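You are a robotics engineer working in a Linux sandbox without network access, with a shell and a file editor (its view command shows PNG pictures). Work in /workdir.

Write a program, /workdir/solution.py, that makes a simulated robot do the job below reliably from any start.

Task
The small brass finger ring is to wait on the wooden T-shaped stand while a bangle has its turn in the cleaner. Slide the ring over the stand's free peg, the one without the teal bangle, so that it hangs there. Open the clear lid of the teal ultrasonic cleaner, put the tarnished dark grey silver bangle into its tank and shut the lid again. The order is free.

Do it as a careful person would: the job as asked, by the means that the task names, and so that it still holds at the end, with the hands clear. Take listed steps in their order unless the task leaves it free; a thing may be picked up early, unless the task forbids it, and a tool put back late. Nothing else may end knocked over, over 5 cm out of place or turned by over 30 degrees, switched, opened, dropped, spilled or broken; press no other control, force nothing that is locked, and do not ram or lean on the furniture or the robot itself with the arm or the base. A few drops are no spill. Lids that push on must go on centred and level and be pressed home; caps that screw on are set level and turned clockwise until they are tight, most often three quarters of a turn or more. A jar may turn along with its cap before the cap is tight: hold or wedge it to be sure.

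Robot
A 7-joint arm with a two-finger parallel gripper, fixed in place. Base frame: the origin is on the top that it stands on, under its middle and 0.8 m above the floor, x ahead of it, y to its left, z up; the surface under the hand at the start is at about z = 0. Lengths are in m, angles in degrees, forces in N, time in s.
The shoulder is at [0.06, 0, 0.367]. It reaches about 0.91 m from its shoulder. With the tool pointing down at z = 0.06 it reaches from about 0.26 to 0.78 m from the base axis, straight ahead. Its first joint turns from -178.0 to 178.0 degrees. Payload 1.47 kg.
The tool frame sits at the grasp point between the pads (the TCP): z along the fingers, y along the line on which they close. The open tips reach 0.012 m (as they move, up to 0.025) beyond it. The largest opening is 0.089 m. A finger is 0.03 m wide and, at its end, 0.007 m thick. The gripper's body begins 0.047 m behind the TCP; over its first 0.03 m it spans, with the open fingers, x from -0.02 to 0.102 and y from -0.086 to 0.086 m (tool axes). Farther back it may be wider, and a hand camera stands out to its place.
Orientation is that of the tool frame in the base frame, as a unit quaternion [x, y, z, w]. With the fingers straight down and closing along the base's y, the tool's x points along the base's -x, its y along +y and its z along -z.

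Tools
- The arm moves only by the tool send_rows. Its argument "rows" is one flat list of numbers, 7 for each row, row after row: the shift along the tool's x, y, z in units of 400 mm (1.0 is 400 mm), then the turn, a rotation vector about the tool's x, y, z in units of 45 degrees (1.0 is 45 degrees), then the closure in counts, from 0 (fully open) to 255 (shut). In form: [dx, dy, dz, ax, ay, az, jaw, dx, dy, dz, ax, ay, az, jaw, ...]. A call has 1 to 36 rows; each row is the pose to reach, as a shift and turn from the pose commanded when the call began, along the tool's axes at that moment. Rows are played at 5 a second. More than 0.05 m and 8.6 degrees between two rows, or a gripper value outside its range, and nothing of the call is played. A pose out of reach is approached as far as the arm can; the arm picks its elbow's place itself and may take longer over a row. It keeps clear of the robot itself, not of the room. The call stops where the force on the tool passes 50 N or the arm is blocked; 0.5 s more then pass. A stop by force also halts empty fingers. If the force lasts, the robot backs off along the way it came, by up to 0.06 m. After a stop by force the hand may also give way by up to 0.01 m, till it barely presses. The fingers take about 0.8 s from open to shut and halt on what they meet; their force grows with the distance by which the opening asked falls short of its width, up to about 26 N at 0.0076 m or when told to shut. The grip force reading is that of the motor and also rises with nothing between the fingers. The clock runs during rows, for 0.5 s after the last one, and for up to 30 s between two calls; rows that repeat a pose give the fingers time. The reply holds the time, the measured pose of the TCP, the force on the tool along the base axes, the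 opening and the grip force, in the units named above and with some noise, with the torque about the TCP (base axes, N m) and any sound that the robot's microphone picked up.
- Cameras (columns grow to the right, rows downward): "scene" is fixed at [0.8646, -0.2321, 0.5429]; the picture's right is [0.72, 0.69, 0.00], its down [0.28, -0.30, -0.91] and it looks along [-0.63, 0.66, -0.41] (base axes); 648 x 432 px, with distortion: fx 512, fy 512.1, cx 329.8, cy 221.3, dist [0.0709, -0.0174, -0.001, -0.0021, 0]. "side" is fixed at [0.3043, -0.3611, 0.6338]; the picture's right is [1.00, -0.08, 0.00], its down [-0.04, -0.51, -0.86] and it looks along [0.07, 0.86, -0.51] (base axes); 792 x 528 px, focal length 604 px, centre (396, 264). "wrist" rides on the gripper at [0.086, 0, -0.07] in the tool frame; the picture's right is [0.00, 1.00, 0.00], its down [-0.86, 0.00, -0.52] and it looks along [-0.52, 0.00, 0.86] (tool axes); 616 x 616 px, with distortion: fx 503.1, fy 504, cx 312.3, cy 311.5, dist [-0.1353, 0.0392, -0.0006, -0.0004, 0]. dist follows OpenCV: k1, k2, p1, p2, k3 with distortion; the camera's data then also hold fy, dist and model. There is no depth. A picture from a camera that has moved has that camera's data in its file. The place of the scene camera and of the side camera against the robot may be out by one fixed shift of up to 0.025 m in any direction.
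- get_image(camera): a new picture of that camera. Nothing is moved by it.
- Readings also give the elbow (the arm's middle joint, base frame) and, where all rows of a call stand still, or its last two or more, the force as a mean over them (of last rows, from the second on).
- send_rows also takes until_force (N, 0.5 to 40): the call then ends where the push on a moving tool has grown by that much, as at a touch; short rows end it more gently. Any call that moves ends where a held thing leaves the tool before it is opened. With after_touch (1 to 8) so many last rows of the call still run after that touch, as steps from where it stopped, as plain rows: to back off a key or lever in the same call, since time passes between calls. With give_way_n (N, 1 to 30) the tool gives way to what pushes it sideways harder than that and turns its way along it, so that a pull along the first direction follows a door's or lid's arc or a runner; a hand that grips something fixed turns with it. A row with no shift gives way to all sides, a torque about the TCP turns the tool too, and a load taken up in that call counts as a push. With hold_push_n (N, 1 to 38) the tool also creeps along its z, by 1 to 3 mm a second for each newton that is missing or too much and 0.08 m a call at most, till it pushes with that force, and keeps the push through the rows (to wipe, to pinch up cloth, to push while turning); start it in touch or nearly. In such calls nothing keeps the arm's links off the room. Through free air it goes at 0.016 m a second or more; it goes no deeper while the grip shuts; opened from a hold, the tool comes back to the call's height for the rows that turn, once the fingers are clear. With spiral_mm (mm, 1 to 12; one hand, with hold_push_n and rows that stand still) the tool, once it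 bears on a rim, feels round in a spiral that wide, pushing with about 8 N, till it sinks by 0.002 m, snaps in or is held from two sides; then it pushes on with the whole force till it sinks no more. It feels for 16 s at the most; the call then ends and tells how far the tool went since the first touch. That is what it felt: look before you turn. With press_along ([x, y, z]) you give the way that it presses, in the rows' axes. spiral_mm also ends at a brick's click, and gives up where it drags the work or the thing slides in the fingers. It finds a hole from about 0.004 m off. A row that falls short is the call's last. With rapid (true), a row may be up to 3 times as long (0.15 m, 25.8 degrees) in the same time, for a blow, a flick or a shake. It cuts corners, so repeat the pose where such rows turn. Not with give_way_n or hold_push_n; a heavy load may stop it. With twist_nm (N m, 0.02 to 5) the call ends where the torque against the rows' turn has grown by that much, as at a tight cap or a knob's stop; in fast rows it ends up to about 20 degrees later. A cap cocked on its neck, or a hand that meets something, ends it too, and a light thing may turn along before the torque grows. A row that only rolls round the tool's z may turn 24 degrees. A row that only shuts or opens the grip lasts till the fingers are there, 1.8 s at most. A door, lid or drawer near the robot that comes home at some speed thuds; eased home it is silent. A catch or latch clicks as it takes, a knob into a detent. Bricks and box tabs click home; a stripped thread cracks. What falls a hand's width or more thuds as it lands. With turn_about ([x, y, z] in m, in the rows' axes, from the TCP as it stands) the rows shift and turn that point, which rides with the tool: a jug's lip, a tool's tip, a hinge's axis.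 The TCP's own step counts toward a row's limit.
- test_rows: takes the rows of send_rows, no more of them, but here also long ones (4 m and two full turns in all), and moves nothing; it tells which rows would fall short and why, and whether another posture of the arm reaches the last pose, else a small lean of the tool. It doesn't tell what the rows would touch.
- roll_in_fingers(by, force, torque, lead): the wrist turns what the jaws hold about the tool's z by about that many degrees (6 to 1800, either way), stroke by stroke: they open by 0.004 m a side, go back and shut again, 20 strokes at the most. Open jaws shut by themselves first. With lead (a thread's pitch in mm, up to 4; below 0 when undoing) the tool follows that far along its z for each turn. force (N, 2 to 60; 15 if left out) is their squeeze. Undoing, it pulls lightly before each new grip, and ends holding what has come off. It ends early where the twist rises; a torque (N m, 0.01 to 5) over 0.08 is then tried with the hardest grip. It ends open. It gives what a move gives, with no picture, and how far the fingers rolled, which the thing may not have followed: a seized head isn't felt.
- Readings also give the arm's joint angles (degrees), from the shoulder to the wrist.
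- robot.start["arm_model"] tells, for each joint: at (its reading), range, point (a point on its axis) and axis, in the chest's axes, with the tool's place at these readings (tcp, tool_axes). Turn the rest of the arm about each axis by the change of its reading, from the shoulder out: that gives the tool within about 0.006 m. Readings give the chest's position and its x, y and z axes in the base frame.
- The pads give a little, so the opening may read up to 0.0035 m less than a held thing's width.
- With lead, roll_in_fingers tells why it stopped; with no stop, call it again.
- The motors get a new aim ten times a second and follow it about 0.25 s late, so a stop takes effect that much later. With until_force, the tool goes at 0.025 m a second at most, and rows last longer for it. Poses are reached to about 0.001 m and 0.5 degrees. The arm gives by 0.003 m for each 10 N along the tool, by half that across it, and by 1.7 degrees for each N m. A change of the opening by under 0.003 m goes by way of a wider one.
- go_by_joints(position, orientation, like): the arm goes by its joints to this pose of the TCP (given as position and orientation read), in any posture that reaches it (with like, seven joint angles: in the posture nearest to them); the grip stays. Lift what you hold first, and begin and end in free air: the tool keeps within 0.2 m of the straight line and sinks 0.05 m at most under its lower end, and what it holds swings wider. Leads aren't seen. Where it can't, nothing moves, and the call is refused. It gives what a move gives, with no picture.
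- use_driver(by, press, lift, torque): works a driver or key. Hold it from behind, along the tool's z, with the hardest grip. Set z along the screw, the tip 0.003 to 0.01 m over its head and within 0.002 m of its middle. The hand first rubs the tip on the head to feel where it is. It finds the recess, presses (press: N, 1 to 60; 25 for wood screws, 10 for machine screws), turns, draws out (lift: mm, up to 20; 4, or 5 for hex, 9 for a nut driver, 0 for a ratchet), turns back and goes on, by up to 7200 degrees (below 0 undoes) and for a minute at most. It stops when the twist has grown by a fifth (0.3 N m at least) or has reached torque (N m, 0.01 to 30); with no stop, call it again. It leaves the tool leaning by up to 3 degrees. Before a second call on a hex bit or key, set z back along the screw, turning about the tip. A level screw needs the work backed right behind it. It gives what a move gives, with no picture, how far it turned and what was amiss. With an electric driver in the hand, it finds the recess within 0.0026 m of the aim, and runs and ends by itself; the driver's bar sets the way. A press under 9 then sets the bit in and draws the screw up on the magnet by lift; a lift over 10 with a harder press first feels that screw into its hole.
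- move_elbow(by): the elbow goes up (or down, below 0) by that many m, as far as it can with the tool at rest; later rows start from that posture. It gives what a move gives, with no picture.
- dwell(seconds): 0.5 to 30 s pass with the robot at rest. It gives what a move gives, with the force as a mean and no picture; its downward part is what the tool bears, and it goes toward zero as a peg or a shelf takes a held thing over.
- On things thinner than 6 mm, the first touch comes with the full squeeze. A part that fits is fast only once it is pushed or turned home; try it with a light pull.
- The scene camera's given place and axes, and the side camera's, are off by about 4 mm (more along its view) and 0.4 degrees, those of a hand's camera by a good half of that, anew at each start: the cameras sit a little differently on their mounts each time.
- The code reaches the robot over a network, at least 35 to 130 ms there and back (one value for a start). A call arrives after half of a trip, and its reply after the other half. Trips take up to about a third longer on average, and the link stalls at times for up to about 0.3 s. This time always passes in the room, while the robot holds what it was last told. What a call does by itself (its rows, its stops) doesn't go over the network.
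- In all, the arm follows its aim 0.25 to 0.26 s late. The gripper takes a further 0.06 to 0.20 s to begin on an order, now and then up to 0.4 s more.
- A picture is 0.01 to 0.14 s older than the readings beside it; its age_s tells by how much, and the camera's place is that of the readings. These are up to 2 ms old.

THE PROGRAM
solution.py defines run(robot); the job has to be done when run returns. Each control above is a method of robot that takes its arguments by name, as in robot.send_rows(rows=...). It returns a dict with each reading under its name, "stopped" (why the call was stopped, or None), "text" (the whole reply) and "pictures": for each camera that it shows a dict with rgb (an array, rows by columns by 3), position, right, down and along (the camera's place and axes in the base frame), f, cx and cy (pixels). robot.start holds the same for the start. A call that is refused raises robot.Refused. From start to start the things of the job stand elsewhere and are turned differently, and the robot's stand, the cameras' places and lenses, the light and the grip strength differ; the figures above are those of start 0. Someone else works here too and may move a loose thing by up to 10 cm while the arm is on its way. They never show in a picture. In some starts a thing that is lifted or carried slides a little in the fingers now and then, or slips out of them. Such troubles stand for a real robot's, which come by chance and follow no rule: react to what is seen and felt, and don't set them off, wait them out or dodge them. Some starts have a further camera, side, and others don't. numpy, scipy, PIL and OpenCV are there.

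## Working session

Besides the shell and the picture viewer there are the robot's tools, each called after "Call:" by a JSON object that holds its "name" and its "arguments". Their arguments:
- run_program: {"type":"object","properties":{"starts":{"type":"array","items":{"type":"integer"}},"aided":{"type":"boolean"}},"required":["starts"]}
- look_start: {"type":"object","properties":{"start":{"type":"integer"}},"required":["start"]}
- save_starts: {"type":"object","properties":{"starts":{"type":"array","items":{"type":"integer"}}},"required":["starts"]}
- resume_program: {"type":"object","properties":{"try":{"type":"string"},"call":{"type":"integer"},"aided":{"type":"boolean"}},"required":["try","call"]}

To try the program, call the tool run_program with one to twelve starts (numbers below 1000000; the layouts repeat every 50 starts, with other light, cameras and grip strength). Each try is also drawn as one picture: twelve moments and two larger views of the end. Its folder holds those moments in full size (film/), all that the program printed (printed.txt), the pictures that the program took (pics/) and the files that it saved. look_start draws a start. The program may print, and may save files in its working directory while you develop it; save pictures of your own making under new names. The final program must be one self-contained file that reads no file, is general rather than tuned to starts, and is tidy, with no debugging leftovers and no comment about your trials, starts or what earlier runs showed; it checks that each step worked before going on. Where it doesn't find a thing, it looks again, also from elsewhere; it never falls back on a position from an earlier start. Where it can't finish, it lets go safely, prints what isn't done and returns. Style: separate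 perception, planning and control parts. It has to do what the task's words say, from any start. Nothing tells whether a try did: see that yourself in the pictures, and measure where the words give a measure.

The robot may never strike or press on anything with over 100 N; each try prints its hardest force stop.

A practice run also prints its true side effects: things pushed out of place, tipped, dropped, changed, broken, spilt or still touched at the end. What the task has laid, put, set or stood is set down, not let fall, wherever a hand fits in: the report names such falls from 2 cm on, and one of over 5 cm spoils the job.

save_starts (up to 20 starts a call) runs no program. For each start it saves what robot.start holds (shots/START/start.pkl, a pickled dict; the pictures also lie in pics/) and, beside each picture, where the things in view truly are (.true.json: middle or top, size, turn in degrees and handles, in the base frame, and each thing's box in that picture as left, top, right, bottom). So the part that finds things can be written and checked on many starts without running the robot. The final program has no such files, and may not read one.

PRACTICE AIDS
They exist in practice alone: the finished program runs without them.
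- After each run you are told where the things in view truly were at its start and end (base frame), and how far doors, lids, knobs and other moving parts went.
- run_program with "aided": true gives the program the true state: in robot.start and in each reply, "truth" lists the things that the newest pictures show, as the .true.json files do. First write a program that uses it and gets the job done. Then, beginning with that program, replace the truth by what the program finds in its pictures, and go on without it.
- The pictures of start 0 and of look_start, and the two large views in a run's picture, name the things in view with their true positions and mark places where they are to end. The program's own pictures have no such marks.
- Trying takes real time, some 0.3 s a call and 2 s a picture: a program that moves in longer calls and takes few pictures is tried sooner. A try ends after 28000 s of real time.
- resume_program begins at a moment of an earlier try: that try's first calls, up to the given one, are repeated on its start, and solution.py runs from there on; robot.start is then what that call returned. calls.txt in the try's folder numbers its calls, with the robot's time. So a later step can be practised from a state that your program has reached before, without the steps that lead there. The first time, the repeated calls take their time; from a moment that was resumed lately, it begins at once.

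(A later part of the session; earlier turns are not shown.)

```bash
cd /workdir && cat src/0_geometry.py src/1_models.py
```

```text
"""Put a bangle into an ultrasonic cleaner and hang a ring on a T-shaped stand.

Lengths are in m and poses are 4x4 matrices. The cleaner and the stand each have a frame
with its origin on the table under their middle, x to their right and y to their back.
"""
import collections
import copy
import functools
import itertools

import cv2
import numpy as np
from scipy.spatial.transform import Rotation


class Trouble(Exception):
    """A step did not work out."""


# ------------------------------------------------------------------------------ geometry

def unit(v):
    v = np.asarray(v, float)
    return v / (np.linalg.norm(v, axis=-1, keepdims=True) + 1e-12)


def rigid(position=(0, 0, 0), rotation=np.eye(3)):
    pose = np.eye(4)
    pose[:3, :3], pose[:3, 3] = rotation, position
    return pose


def shift(x=0.0, y=0.0, z=0.0):
    return rigid((x, y, z))


def turn(axis, degrees):
    return rigid(rotation=Rotation.from_euler(axis, degrees, degrees=True).as_matrix())


def twist(vector):
    """Pose from a shift and a rotation vector."""
    return rigid(vector[:3], cv2.Rodrigues(np.array(vector[3:], float))[0])


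def untwist(pose):
    return np.r_[pose[:3, 3], Rotation.from_matrix(pose[:3, :3]).as_rotvec()]


def inverse(pose):
    return rigid(-pose[:3, 3] @ pose[:3, :3], pose[:3, :3].T)


def apply(pose, points):
    return np.asarray(points) @ pose[:3, :3].T + pose[:3, 3]


def separation(a, b):
    """Distance and angle in degrees between two poses."""
    step = untwist(inverse(a) @ b)
    return np.linalg.norm(step[:3]), np.degrees(np.linalg.norm(step[3:]))


def blend(a, b, share):
    """The pose at a share of the straight way from one pose to another."""
    return a @ twist(untwist(inverse(a) @ b) * share)


def heading(vector):
    return np.degrees(np.arctan2(vector[1], vector[0]))


def wrap(degrees):
    return (degrees + 180) % 360 - 180


def circle(count):
    angles = (np.arange(count) + 0.5) * 2 * np.pi / count
    return np.c_[np.cos(angles), np.sin(angles), np.zeros(count)]


def lattice(box, step):
    """Points that fill a box (x0, x1, y0, y1, z0, z1), corners included."""
    ticks = [np.linspace(a, b, int(np.ceil((b - a) / step)) + 1) for a, b in np.reshape(box, (3, 2))]
    return np.stack(np.meshgrid(*ticks), -1).reshape(-1, 3)


def corners(box):
    return lattice(box, 100)


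def box_distance(points, box, rounding=0.0):
    """Signed distance of points from a box whose upright edges may be rounded."""
    def joined(parts):
        return np.linalg.norm(np.maximum(parts, 0), axis=-1) + np.minimum(parts.max(-1), 0)

    low, high = np.reshape(box, (3, 2)).T
    outside = np.maximum(low - points, points - high)
    return joined(np.stack([joined(outside[..., :2] + rounding) - rounding, outside[..., 2]], -1))


def boxes_distance(points, boxes):
    return np.min([box_distance(points, box) for box in boxes], 0)


def pinhole(points):
    return points[..., :2] / np.maximum(points[..., 2:], 1e-3)


def in_polygon(points, polygon):
    """Which points lie in a convex polygon with anticlockwise corners."""
    side, offset = np.roll(polygon, -1, 0) - polygon, points[:, None] - polygon
    return (side[:, 0] * offset[..., 1] > side[:, 1] * offset[..., 0]).all(1)


DOWN = turn('x', 180)


# -------------------------------------------------------------------------------- models

class Solid:
    """Convex parts, given by their corners, that stand out from their ground in a tone."""

    def __init__(self, tone, *parts):
        self.tone, self.parts = tone, parts

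    def outline(self, camera):
        """Points of the silhouette seen from a camera pose, and points just outside them."""
        to_camera = inverse(camera)
        hulls = []
        for part in self.parts:
            flat = pinhole(apply(to_camera, part)).astype(np.float32)
            order = cv2.convexHull(flat, returnPoints=False)[:, 0]
            hulls.append((part[order], flat[order]))
        points, beyond = [np.zeros((0, 3))], [np.zeros((0, 3))]
        for hull, flat in hulls:
            marks = np.r_[0, np.cumsum(np.linalg.norm(np.roll(flat, -1, 0) - flat, axis=1))]
            spots = np.arange(0.004, min(marks[-1], 6), 0.008)
            side = np.searchsorted(marks, spots) - 1
            along = (np.roll(hull, -1, 0) - hull)[side]
            edge = hull[side] + along * ((spots - marks[side]) / np.diff(marks)[side])[:, None]
            outside = edge + 1e-4 * unit(np.cross(along, edge - camera[:3, 3]))
            for _, other in hulls:
                if other is not flat:
                    free = ~in_polygon(pinhole(apply(to_camera, outside)), other)
                    edge, outside = edge[free], outside[free]
            points.append(edge)
            beyond.append(outside)
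        return np.vstack(points), np.vstack(beyond)


class Hoop:
    """A ring of round wire about the z axis, with its yellowness and ruddiness."""

    tone = 'tint'

    def __init__(self, name, radius, wire, colour, colour_slack):
        self.name, self.radius, self.wire = name, radius, wire
        self.colour, self.colour_slack = colour, colour_slack
        self.width = 2 * (radius + wire)

    def outline(self, camera):
        """Points of the wire's inner and outer silhouette, and points just outside them."""
        spokes = circle(48)
        core = spokes * self.radius
        across = unit(np.cross(np.cross([0, 0, 1], spokes), core - camera[:3, 3]))
        core, across = np.r_[core, core], np.r_[across, -across]
        return core + across * self.wire, core + across * (self.wire + 1e-4)


def rod(start, end, radius):
    """Corners of a rod that lies across the x axis."""
    start, end = np.array(start), np.array(end)
    rim = radius * circle(12)[:, :2] @ [[1, 0, 0], np.cross(unit(end - start), [1, 0, 0])]
    return np.r_[start + rim, end + rim]


def tank_edge(margin):
    """The edge of the tank's opening, widened by a margin."""
    spokes = circle(64)
    return np.sign(spokes) * abs(spokes) ** 0.417 * [0.074 + margin, 0.051 + margin, 0] + [0, 0, RIM]


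RING = Hoop('ring', 0.010, 0.002, (0.12, 0.07), (0.085, 0.08))
BANGLE = Hoop('bangle', 0.032, 0.002, (0.015, 0.002), (0.045, 0.03))

TANK_FLOOR, RIM = 0.035, 0.092
RIM_SPOT = np.array([0.0775, -0.022, RIM])  # on the flat top of a side wall
HINGE = shift(0, 0.064, 0.095)
LID_OPEN = 98
TAB = Solid('light', corners([-0.018, 0.018, -0.076, -0.059, 0.0935, 0.097]))
CLEANER = [Solid('red', tank_edge(0)), Solid('dark', corners([-0.018, 0.018, -0.089, -0.071, 0.0345, 0.0345]))]
CLEANER_PATTERN = [('teal', RIM, [(tank_edge(0.005), 1), (tank_edge(-0.008), -0.5), (tank_edge(-0.02), -0.5)])]


def cleaner_distance(points):
    """Signed distance from the cleaner's hollow body, its panel, its hinges and the wall behind it."""
    body = box_distance(points, [-0.087, 0.087, -0.063, 0.063, -1, RIM], 0.028)
    tank = box_distance(points, [-0.072, 0.072, -0.049, 0.049, TANK_FLOOR, 1], 0.03)
    panel, hinges = [-0.054, 0.054, -0.099, -0.06, 0, 0.038], [-0.052, 0.052, 0.055, 0.07, 0.08, 0.1]
    wall = [-2, 2, 0.215, 2, 0, 2]
    return np.minimum(np.maximum(body, -tank), boxes_distance(points, [panel, hinges, wall]))


def lid_distance(points):
    """Signed distance from the shut lid and its tab."""
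    return np.minimum(box_distance(points, [-0.087, 0.087, -0.063, 0.063, RIM, 0.098], 0.028),
                      box_distance(points, [-0.018, 0.018, -0.076, -0.059, 0.093, 0.098]))


PEG_X, FOOT = 0.052, 0.015
PEG = np.array([[0, 0.014, 0.212], [0, -0.0292, 0.212], [0, -0.0375, 0.218]])  # root, bend, tip
STAND_BOXES = [[-0.0745, 0.0745, -0.042, 0.042, 0, FOOT], [-0.0095, 0.0095, 0.016, 0.031, FOOT, 0.2],
               [-0.0745, 0.0745, 0.014, 0.033, 0.2, 0.2235]]
STAND_PARTS = [*map(corners, STAND_BOXES[1:]),
               *[rod(PEG[k] + [x, 0, 0], PEG[k + 1] + [x, 0, 0], 0.003) for x in (-PEG_X, PEG_X) for k in (0, 1)]]
STAND_LOOKS = [Solid('warm', corners(foot), *STAND_PARTS)  # with the sides of the foot lit, and with them in shade
               for foot in (STAND_BOXES[0], STAND_BOXES[0][:4] + [FOOT - 0.0005, FOOT])]
STAND_PATTERN = [('wood', FOOT, [(lattice([-0.07, 0.07, -0.038, 0.038, 0, 0], 0.008), 0.5),
                                 (lattice([-0.08, 0.08, -0.05, -0.05, 0, 0], 0.004), -0.25),
                                 (lattice([-0.083, -0.083, -0.04, 0.04, 0, 0], 0.004), -0.125),
                                 (lattice([0.083, 0.083, -0.04, 0.04, 0, 0], 0.004), -0.125)]),
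                 ('wood', 0.2235, [(lattice([-0.07, 0.07, 0.018, 0.029, 0, 0], 0.004), 0.5),
                                   (lattice([-0.08, 0.08, 0.044, 0.044, 0, 0], 0.004), -0.25)])]


def stand_distance(points, free_peg):
    """Signed distance from the stand with a bangle on each peg that is not known to be free."""
    pegs = [[x - half, x + half, -0.041, 0.014, bottom, 0.226] for x in (-PEG_X, PEG_X)
            for half, bottom in [(0.013, 0.193) if x == free_peg else (0.036, 0.15)]]
    return boxes_distance(points, STAND_BOXES + pegs)


WIDE_OPEN = 0.0889


def fingertip(gap):
    """How far the fingertips reach beyond the TCP at an opening."""
    return np.sqrt(0.055 ** 2 - ((gap - 0.018) / 2) ** 2) - 0.0299


def fingers(gap):
    """Pads, plates and ribs of both fingers in the tool frame."""
    parts = []
    for half, inner, outer, end, rounding in ((0.0148, 0.0002, 0.003, 0.00095, 0.003),
                                              (0.01615, 0.002, 0.0071, 0.00025, 0.0035),
                                              (0.008, 0.004, 0.0134, 0.0126, 0.001)):
        arc = circle(16)[:4, :2] * rounding + [half - rounding, -end - rounding]
        profile = np.r_[arc, [[half, -0.039]]]
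        plate = np.array([(side * x, y + gap / 2, z + fingertip(gap))
                          for x, z in profile for side in (-1, 1) for y in (inner, outer)])
        parts += [plate, plate * [1, -1, 1]]
    return Solid('dark', *parts)


def hand_boxes(gap):
    """Boxes in the tool frame round the fingers, their linkage, the body, the camera and the wrist."""
    y, z = gap / 2, fingertip(gap)
    half = [[-0.0162, 0.0162, y, y + 0.0071, z - 0.039, z],
            [-0.009, 0.009, y, y + 0.0134, z - 0.045, z - 0.0126],
            [-0.019, 0.019, y, y + 0.02, z - 0.052, z - 0.038],
            [-0.019, 0.019, y, y + 0.035, z - 0.066, z - 0.05],
            [-0.019, 0.019, 0, max(y + 0.026, 0.052), -0.09, z - 0.064],
            [-0.008, 0.008, 0, 0.78 * y + 0.053, -0.09, z - 0.063]]
    pairs = [[x0, x1, *sorted((side * y0, side * y1)), z0, z1] for x0, x1, y0, y1, z0, z1 in half for side in (1, -1)]
    body = [[-0.032, 0.032, -0.05, 0.05, -0.135, -0.08], [-0.056, -0.02, -0.022, 0.022, -0.12, -0.08],
            [-0.012, 0.012, -0.054, 0.054, -0.172, -0.135], [0, 0.03, -0.04, 0.04, -0.08, -0.046],
            [0.03, 0.102, -0.018, 0.018, -0.14, -0.05]]
    wrist = [[-x, x, -y, y, -0.29, -0.11] for x, y in ((0.04, 0.018), (0.031, 0.031), (0.018, 0.04))]
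    return pairs + body + wrist


@functools.lru_cache(maxsize=32)
def hand_points(gap):
    """Points all over the hand in the tool frame, closest together on the fingers."""
    boxes = hand_boxes(gap)
    points = np.vstack([lattice(box, 0.005 if box[5] > -0.02 else 0.015) for box in boxes])
    return points[boxes_distance(points, boxes) > -0.002]
```

```bash
cd /workdir && cat src/2_perception.py
```

```text
# ---------------------------------------------------------------------------- perception

def camera_pose(picture):
    axes = np.c_[picture['right'], picture['down'], picture['along']]
    return rigid(picture['position'], Rotation.from_matrix(axes).as_matrix())


def sample(image, pixels):
    pixels = pixels.astype(np.float32)
    return cv2.remap(image, pixels[..., 0], pixels[..., 1], cv2.INTER_LINEAR, borderMode=cv2.BORDER_REPLICATE)


def disc(size):
    return cv2.getStructuringElement(cv2.MORPH_ELLIPSE, (size, size))


def ramp(values, low, high):
    return np.clip((values - low) / (high - low), 0, 1)


class View:
    """A white-balanced picture of the hand camera, with the poses of camera and tool."""

    def __init__(self, picture, tool, mount, gap):
        self.tool, self.pose, self.gap = tool, tool @ mount, gap
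        self.focal = np.array([picture['f'], picture.get('fy', picture['f'])])
        self.centre = np.array([picture['cx'], picture['cy']])
        self.distortion = picture.get('dist', np.zeros(5))
        self.rgb = picture['rgb']
        pale = self.rgb[::4, ::4].reshape(-1, 3) + 1.0
        pale = pale[pale.max(1) <= max(250, np.percentile(pale.max(1), 50))]
        pale = pale[pale.min(1) >= np.percentile(pale.min(1), 65)]
        self.white = np.median(pale, 0).astype(np.float32)
        self.clear = self._beside_hand()
        self.tones = {}

    def _beside_hand(self):
        mask = np.zeros(self.rgb.shape[:2], np.uint8)
        mask[4:-4, 4:-4] = 1
        for box in hand_boxes(self.gap)[:8]:
            pixels = self.project(apply(self.tool, lattice(box, 0.02)))
            cv2.fillConvexPoly(mask, cv2.convexHull(np.clip(pixels, -3000, 3000).astype(np.int32)), 0)
        return cv2.erode(mask, disc(7))

    def project(self, points):
        x, y = np.moveaxis(pinhole(apply(inverse(self.pose), points)), -1, 0)
        k1, k2, p1, p2, k3 = self.distortion
        square = np.minimum(x * x + y * y, 1.5)
        gain = 1 + square * (k1 + square * (k2 + square * k3))
        return np.stack([x * gain + 2 * p1 * x * y + p2 * (square + 2 * x * x),
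                         y * gain + 2 * p2 * x * y + p1 * (square + 2 * y * y)], -1) * self.focal + self.centre

    def shows(self, pixels, mask=1):
        """Which pixels lie in the picture, beside the hand and in a mask."""
        columns, rows = np.moveaxis(np.clip(pixels, 0, np.array(self.clear.shape[::-1]) - 1).astype(int), -1, 0)
        return (self.clear * mask)[rows, columns] > 0

    def tone(self, name):
        """The picture in one tone, on a scale where the table's brightness is about 1."""
        if name not in self.tones:
            self.tones[name] = self._in_tone(name)
        return self.tones[name]

    def _in_tone(self, name):
        red, green, blue = cv2.split(cv2.GaussianBlur(self.rgb / self.white, (0, 0), 0.8))
        light = (red + green + blue) / 3
        total = 3 * light + 0.15
        return {
            'light': lambda: light,
            'dark': lambda: -light,
            'any': lambda: np.log(np.dstack([red, green, blue]) + 0.05),
            'shade': lambda: np.log(light + 0.05),
            'tint': lambda: 10 * (red - blue) / total,
            'warm': lambda: red - blue,
            'red': lambda: red - (green + blue) / 2,
            'yellowness': lambda: (green - blue) / total,
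            'ruddiness': lambda: (red - green) / total,
            'colour': lambda: (np.max([red, green, blue], 0) - np.min([red, green, blue], 0)) / total,
            'teal': lambda: ramp((np.minimum(green, blue) - red) / total, 0.015, 0.045),
            'wood': lambda: ramp((red - blue) / total, 0.04, 0.09) * ramp(red, 0.4, 0.6),
        }[name]()

    def bare(self):
        """Where the picture shows nothing but table: smooth, colourless and not dark."""
        light = self.tone('light')
        rough = cv2.morphologyEx(np.log(light + 0.1), cv2.MORPH_GRADIENT, disc(5)) > 0.25
        return (~rough & (self.tone('colour') < 0.045) & (light > 0.2)).astype(np.uint8)

    def read(self, tone, points):
        """The tone at a 2D array of points in space, and which of them are in sight."""
        pixels = self.project(points)
        return sample(self.tone(tone), pixels), self.shows(pixels)


def find_edges(view, shape, pose, reach, contrast, tone):
    """Pairs a shape's outline with the nearby edges in a picture.

    Gives the outline's points, their edges' pixels and normals, and the outline's number of
    points in sight.
    """
    points, beyond = shape.outline(inverse(pose) @ view.pose)
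    pixels = view.project(apply(pose, points))
    normals = unit(view.project(apply(pose, beyond)) - pixels)
    seen = view.shows(pixels)
    points, pixels, normals = points[seen], pixels[seen], normals[seen]
    if not seen.any():
        return points, pixels, normals, 0
    steps = np.arange(-reach - 1, reach + 1.1, 0.5)
    profile = sample(view.tone(tone or shape.tone), pixels[:, None] + normals[:, None] * steps[:, None])
    fall = profile[:, :-2] - profile[:, 2:]
    if tone == 'any':
        fall = abs(fall).mean(-1)
    peak, height = fall.argmax(1), fall.max(1)
    weight = np.maximum(fall - 0.5 * height[:, None], 0) * (abs(np.arange(fall.shape[1]) - peak[:, None]) <= 4)
    offset = weight @ steps[1:-1] / (weight.sum(1) + 1e-9)
    found = (height > contrast) & (peak > 0) & (peak < fall.shape[1] - 1)
    return points[found], (pixels + normals * offset[:, None])[found], normals[found], len(points)


Fit = collections.namedtuple('Fit', 'pose support count')


def fit_pose(views, shapes, guess, slack, reaches=(10, 6, 4, 3), contrast=0.015, tone=None):
    """Moves shapes from a guessed pose onto their edges in the views.

    slack holds the likely errors of the guess along and about its axes, in mm and degrees.
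    The fit's support is the share of the count of outline points in sight that lie on edges.
    """
    scale = np.r_[np.array(slack[:3]) / 1000, np.radians(slack[3:])]
    state = np.zeros(6)
    for reach in reaches:
        pairs = [(view, *find_edges(view, shape, guess @ twist(state * scale), reach, contrast, tone))
                 for view in views for shape in shapes]

        def misses(trial):
            pose = guess @ twist(trial * scale)
            return np.concatenate([((view.project(apply(pose, points)) - pixels) * normals).sum(1)
                                   for view, points, pixels, normals, _ in pairs])

        slope = (np.array([misses(state + 0.01 * axis) for axis in np.eye(6)]) - misses(state)).T / 0.01
        for _ in range(6):
            miss = misses(state)
            weighted = slope.T * 0.2 / (1 + (miss / max(0.8, reach / 4)) ** 2)
            state = state - np.linalg.solve(weighted @ slope + np.eye(6), weighted @ miss + state)
    count = sum(pair[-1] for pair in pairs)
    return Fit(guess @ twist(state * scale), np.sum(abs(misses(state)) < 1.5) / max(count, 1), count)


def best(fits):
    return max(fits, key=lambda fit: fit.support)


def calibrate_mount(view, mount):
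    """The camera's place on the hand, corrected by where the open fingers show, and the fit's support."""
    view = copy.copy(view)
    view.pose, view.clear = np.eye(4), np.zeros_like(view.clear)
    view.clear[4:int(0.95 * len(view.clear)), 4:-4] = 1
    shape = fingers(view.gap)
    seen_from_camera = Solid(shape.tone, *[apply(inverse(mount), part) for part in shape.parts])
    fit = fit_pose([view], [seen_from_camera], np.eye(4), (3, 3, 3, 0.15, 0.15, 0.15), (30, 15, 6, 3, 3))
    return mount @ inverse(fit.pose), fit.support


def plane_grid(plane, half, cell):
    """A square array of points in the xy plane of a pose."""
    ticks = np.arange(-half, half + cell / 2, cell)
    x, y = np.meshgrid(ticks, ticks)
    return apply(plane, np.stack([x, y, 0 * x], -1)).astype(np.float32)


def match_pattern(views, pattern, cell=0.004, size=320):
    """The upright poses at which a pattern fits the views well, the best first.

    A pattern has layers, each with a tone, a height and weighted groups of points.
    """
    centre = np.mean([view.pose[:2, 3] for view in views], 0)
    spectra = []
    for tone, height, _ in pattern:
        grid = plane_grid(shift(*centre, height), cell * (size - 1) / 2, cell)
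        values, seen = map(np.array, zip(*[view.read(tone, grid) for view in views]))
        spectra.append(np.fft.rfft2((values * seen).sum(0) / np.maximum(seen.sum(0), 1)))
    yaws, scores = np.arange(0, 360, 5), []
    for yaw in yaws:
        product = 0
        for spectrum, (_, _, groups) in zip(spectra, pattern):
            kernel = np.zeros((size, size), np.float32)
            for points, weight in groups:
                columns, rows = -np.round(apply(turn('z', yaw), points)[:, :2] / cell).astype(int).T
                np.add.at(kernel, (rows, columns), weight / len(points))
            product = product + spectrum * np.fft.rfft2(kernel)
        scores.append(np.fft.irfft2(product))
    score = np.max(scores, 0)
    peaks = (score > 0.25) & (score == cv2.dilate(score, disc(7)))
    matches = sorted(zip(score[peaks], grid[peaks], yaws[np.argmax(scores, 0)[peaks]]), key=lambda match: -match[0])
    print('pattern', np.round([match[0] for match in matches[:8]], 2))  # DEV
    return [shift(*spot[:2]) @ turn('z', yaw) for _, spot, yaw in matches[:8]]


def refit_cleaner(views, guess):
    return fit_pose(views, CLEANER + [TAB], guess, (5, 5, 0.3, 0.01, 0.01, 4))


def refit_stand(views, guess):
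    return best(fit_pose(views, [look], guess, (6, 6, 2, 1, 1, 4), (14, 10, 6, 4, 3)) for look in STAND_LOOKS)


def find_fixture(views, pattern, refit):
    """The pose of the cleaner or the stand, wherever it stands in the views, or None."""
    fits = [refit(views, guess @ turn('z', yaw)) for guess in match_pattern(views, pattern) for yaw in (0, 180)]
    for fit in sorted(fits, key=lambda fit: fit.support)[-2:]: print('   fixture', fmt(fit.pose), round(fit.support, 2), fit.count)  # DEV
    fits = [fit for fit in fits if fit.support > 0.55 and fit.count > 150]
    return best(fits).pose if fits else None


def loops(view, hoop, plane, half, tones=('shade', 'tint'), stretches=(np.eye(3),), cell=0.001):
    """The strongest thin loops that show in a plane, each as its strength and its points.

    A loop is the hoop's circle under one of the stretches.
    """
    def moved(image, offset):
        return np.roll(image, -np.round(offset[1::-1] / cell).astype(int), (0, 1))

    grid, spokes = plane_grid(plane, half, cell), circle(16)
    outlines = [spokes @ stretch * hoop.radius for stretch in stretches]
    strength, choice = np.zeros(grid.shape[:2], np.float32), np.zeros(grid.shape[:2], int)
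    for tone in tones:
        image, seen = view.read(tone, grid)
        thin = cv2.morphologyEx(image, cv2.MORPH_CLOSE, disc(9)) - cv2.morphologyEx(image, cv2.MORPH_OPEN, disc(9))
        thin = cv2.GaussianBlur(thin * seen, (0, 0), 1.0)
        ridges = [thin - np.maximum(moved(thin, 0.007 * spoke), moved(thin, -0.007 * spoke)) for spoke in spokes]
        for index, outline in enumerate(outlines):
            along = np.dstack([moved(ridge, offset) for ridge, offset in zip(ridges, outline)])
            score = np.sort(along)[..., 3:8].mean(-1)
            choice[score > strength] = index
            strength = np.maximum(strength, score)
    peaks = (strength > 0.1) & (strength == cv2.dilate(strength, disc(15)))
    found = [(score, centre + outlines[index] @ plane[:3, :3].T)
             for score, centre, index in zip(strength[peaks], grid[peaks], choice[peaks])]
    return sorted(found, key=lambda loop: -loop[0])[:8]


def colour_mismatch(view, hoop, pose):
    """How far the colour at a pose is from the hoop's; below 1 is a match."""
    core = apply(pose, circle(96) * hoop.radius)[None]
    (yellow, seen), (ruddy, _) = view.read('yellowness', core), view.read('ruddiness', core)
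    colour = np.array([yellow[seen].mean(), ruddy[seen].mean()]) if seen.any() else np.ones(2)
    view.last_colour = colour  # DEV
    return np.linalg.norm((colour - hoop.colour) / hoop.colour_slack)


def find_hoops(view, hoop, plane, half):
    """Poses of what looks like the hoop lying in a plane, the best colour match first."""
    found = []
    for _, points in loops(view, hoop, plane, half):
        strength = _  # DEV
        guess = rigid(points.mean(0), plane[:3, :3])
        reach = round(0.003 * view.focal[0] / separation(view.pose, guess)[0])
        fit = fit_pose([view], [hoop], guess, (3, 3, 0.1, 0.1, 0.1, 0.01), (reach, reach // 2 + 1, 3), 0.04)
        mismatch = colour_mismatch(view, hoop, fit.pose)
        if mismatch < 1.1 or hoop is BANGLE or strength > 0.25: print('   ', hoop.name, np.round(fit.pose[:3, 3], 4), 'strength %.2f support %.2f' % (strength, fit.support), fit.count, view.last_colour.round(3), 'mismatch %.2f' % mismatch)  # DEV
        if fit.support > 0.45 and mismatch < 1:
            found.append((mismatch, fit.pose))
    return [pose for _, pose in sorted(found, key=lambda entry: entry[0])]


def hoops_on_table(view, hoop, centre, half):
    return find_hoops(view, hoop, shift(centre[0], centre[1], hoop.wire), half)


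def hoops_lying(view, hoop, centre, world):
    """Poses of what looks like the hoop near a point: on the table, the tank's floor or rim, or the stand's foot."""
    found = [pose for pose in hoops_on_table(view, hoop, centre, 0.2) if world.distance(pose[:3, 3]) > 0]
    for frame, height, half in ((world.cleaner, TANK_FLOOR, [0.066, 0.043]), (world.cleaner, RIM, [0.087, 0.063]),
                                (world.stand, FOOT, [0.074, 0.042])):
        if np.linalg.norm(frame[:2, 3] - centre[:2]) < 0.2:
            found += [pose for pose in find_hoops(view, hoop, frame @ shift(z=height + hoop.wire), 0.11)
                      if (abs(inverse(frame) @ pose)[:2, 3] < half).all()]
    return sorted(found, key=lambda pose: colour_mismatch(view, hoop, pose))


def ellipse_stretches(hoop):
    """The stretches of a hoop's circle that raising and tilting it can bring about."""
    step = 0.003 / hoop.radius
    stretches = []
    for scale, squash in itertools.product(np.arange(1, 1.55, 0.8 * step), np.arange(0, 0.7, step)):
        count = int(1 + 2.5 * squash / step)
        stretches += [scale * (np.eye(3) - squash * np.outer(axis, axis)) for axis in circle(2 * count)[:count]]
    return stretches


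def hoops_in_space(views, hoop, centre):
    """Rough poses of hoops that may lie raised or tilted, from the ellipses that they make in two views."""
    eyes = np.array([view.pose[:3, 3] for view in views])
    table, stretches = shift(centre[0], centre[1]), ellipse_stretches(hoop)
    for pair in itertools.product(*[loops(view, hoop, table, 0.15, ['tint'], stretches) for view in views]):
        rays = np.array([points.mean(0) for _, points in pair]) - eyes
        lengths = np.linalg.lstsq(rays.T * [1, -1], eyes[1] - eyes[0], rcond=None)[0]
        nearest = eyes + rays * lengths[:, None]
        if np.linalg.norm(nearest[0] - nearest[1]) < 0.004:
            yield shift(*nearest.mean(0))
            for view, (_, points) in zip(views, pair):
                flat = pinhole(apply(inverse(view.pose), points))
                tilts = cv2.solvePnPGeneric(circle(16) * hoop.radius, flat, np.eye(3), None, flags=cv2.SOLVEPNP_IPPE)[1]
                for tilt in tilts:
                    yield rigid(nearest.mean(0), view.pose[:3, :3] @ cv2.Rodrigues(np.nan_to_num(tilt))[0])


def place_of(views, hoop, centre, world):
    """The hoop's pose, with its axis upwards, from two views, or None."""
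    first, second = [hoops_lying(view, hoop, centre, world) for view in views]
    for one, other in itertools.product(first, second):
        if separation(one, other)[0] < 0.0035:
            return one
    fits = [fit_pose(views, [hoop], guess, (3, 3, 3, 10, 10, 0.01), (6, 4, 3, 3), 0.04)
            for guess in hoops_in_space(views, hoop, centre)]
    for pose, support, count in sorted(fits, key=lambda fit: -fit.support):
        if support > 0.4: print('    loose', hoop.name, fmt(pose), 'support %.2f' % support, count, 'mismatch %.2f' % colour_mismatch(views[0], hoop, pose))  # DEV
        if support > 0.55 and count > 120 and -0.003 < pose[2, 3] < 0.12 and colour_mismatch(views[0], hoop, pose) < 1:
            if np.ptp(apply(pose, circle(16) * hoop.radius)[:, 2]) < 0.0035:
                pose = next((flat for flat in first if separation(flat, pose)[0] < 0.006), shift(*pose[:3, 3]))
            sunk = hoop.wire - apply(pose, circle(16) * hoop.radius)[:, 2].min()
            return shift(z=max(0, sunk)) @ (pose if pose[2, 2] > 0 else pose @ DOWN)
    return next(iter(second + first), None)


def place_again(view, hoop, place, world):
    """The hoop's place refined by a close view; it stays as it was where the view is blocked, unclear or grazing."""
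    if world.sight_room(place[:3, 3], view.pose[:3, 3]) < 0:
        return place
    seen = [pose for pose in find_hoops(view, hoop, place, 0.07) if separation(pose, place)[0] < 0.01]
    if not seen and view.shows(view.project(apply(place, circle(32) * hoop.radius)), view.bare).mean() > 0.5:
        raise Trouble(f'the {hoop.name} is no longer where it was seen')
    grazing = unit(view.pose[:3, 3] - place[:3, 3]) @ place[:3, 2] < 0.5
    return place if grazing or not seen else seen[0]


def held_pose(view, hoop, expected):
    """The pose of a held hoop in the tool frame, or None."""
    guess = view.tool @ expected
    fits = [fit_pose([view], [hoop], guess @ shift(x), (3, 0.5, 3, 8, 8, 0.01), (8, 6, 4, 3, 3), 0.04, 'any')
            for x in np.arange(-0.012, 0.0121, 0.003)]
    fit = max(fits, key=lambda fit: fit.support - 15 * separation(fit.pose, guess)[0])
    print('    held', hoop.name, fmt(inverse(view.tool) @ fit.pose), 'support %.2f' % fit.support, fit.count, 'gap', view.gap)  # DEV
    return inverse(view.tool) @ fit.pose if fit.support > 0.4 else None


def lid_is_shut(view, cleaner):
    """Whether the lid's white tab shows where it lies when the lid is shut."""
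    fit = fit_pose([view], [TAB], cleaner, (1, 1, 1, 0.01, 0.01, 0.1), (5, 3), contrast=0.06)
    strip = lattice([-0.026, 0.026, -0.074, -0.061, 0.097, 0.097], 0.001)
    light = view.read('light', apply(fit.pose, strip)[None])[0][0]
    contrast = np.percentile(light[abs(strip[:, 0]) < 0.016], 5) / np.median(light[abs(strip[:, 0]) > 0.021])
    print('    tab', fmt(inverse(cleaner) @ fit.pose), 'support %.2f' % fit.support, fit.count, 'contrast %.2f' % contrast)  # DEV
    return fit.support > 0.4 and contrast > 1.15 and separation(fit.pose, cleaner)[0] < 0.0025


def bangle_in_tank(view, cleaner):
    """The top, in the cleaner's frame, of a bangle that lies in the tank or leans on its front wall, or None."""
    floor, radius = shift(z=TANK_FLOOR + BANGLE.wire), BANGLE.radius
    for strength, points in loops(view, BANGLE, cleaner @ floor, 0.08):
        points = apply(inverse(cleaner), points)
        print('    tank', round(float(strength), 2), (1000 * points.mean(0)).round())  # DEV
        if strength > 0.15 and np.linalg.norm(points.mean(0)[:2]) < 0.045:
            return points[0] + [0, 0, BANGLE.wire]
    guesses = [floor @ shift(x, 2 * radius * np.cos(np.radians(tilt)) - 0.049) @ turn('x', -tilt) @ shift(y=-radius)
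               for x, tilt in itertools.product(np.arange(-0.032, 0.033, 0.008), range(15, 90, 7))]
    fit = best(fit_pose([view], [BANGLE], cleaner @ guess, (3, 3, 2, 6, 6, 0.01), (8, 5, 3), 0.04) for guess in guesses)
    points = apply(inverse(cleaner) @ fit.pose, circle(48) * radius)
    print('    leaning', fmt(inverse(cleaner) @ fit.pose), 'support %.2f' % fit.support, fit.count)  # DEV
    return points[points[:, 2].argmax()] + [0, 0, BANGLE.wire] if fit.support > 0.55 else None


def ring_on_peg(view, stand, peg):
    """Whether the ring shows hanging somewhere along a peg."""
    height = PEG[0, 2] + 0.003 + RING.wire - RING.radius
    guesses = [stand @ shift(peg, y, height) @ turn('x', 90) for y in np.arange(PEG[1, 1], PEG[0, 1], 0.003)]
    fit = best(fit_pose([view], [RING], guess, (1, 0.5, 2, 8, 15, 0.01), (4, 3), 0.04, 'any') for guess in guesses)
    print('    hanging', fmt(inverse(stand) @ fit.pose), 'support %.2f' % fit.support, fit.count)  # DEV
    return fit.support > 0.42


def free_peg(view, stand):
    """The x, in the stand's frame, of the peg without the teal bangle."""
    def teal_hoop(x):
        centres = lattice([x - 0.004, x + 0.004, -0.028, 0.012, 0.183, 0.191], 0.002)[:, None]
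        spokes = circle(32)[:, [0, 2, 1]]
        on, off = [np.multiply(*view.read('teal', apply(stand, centres + spokes * radius)))
                   for radius in (BANGLE.radius, BANGLE.radius - 0.01)]
        return (on - off).mean(1).max()

    left, right = teal_hoop(-PEG_X), teal_hoop(PEG_X)
    print('    teal %.2f %.2f' % (left, right))  # DEV
    if abs(left - right) < 0.2:
        raise Trouble('cannot tell which peg is free')
    return -PEG_X if left < right else PEG_X


class FreeSpace:
    """Space is known to be empty where some view shows bare table, or the hoop at its place, behind it."""

    def __init__(self, views, hoop=None, place=None):
        self.views, self.bare = views, []
        for view in views:
            bare = view.bare.copy()
            if hoop is not None:
                own = view.project(apply(place, circle(32) * (hoop.width / 2 + 0.004)))
                cv2.fillConvexPoly(bare, own.astype(np.int32), 1)
            self.bare.append(cv2.erode(bare, disc(9)))

    def doubts(self, points):
        """Which of the points may be taken by something that stands on the table."""
        doubtful = np.ones(points.shape[:-1], bool)
        for share, (view, bare) in itertools.product((1, 0.6, 0.3), zip(self.views, self.bare)):
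            doubtful[doubtful] = ~view.shows(view.project(points[doubtful] * [1, 1, share]), bare)
        return doubtful
```

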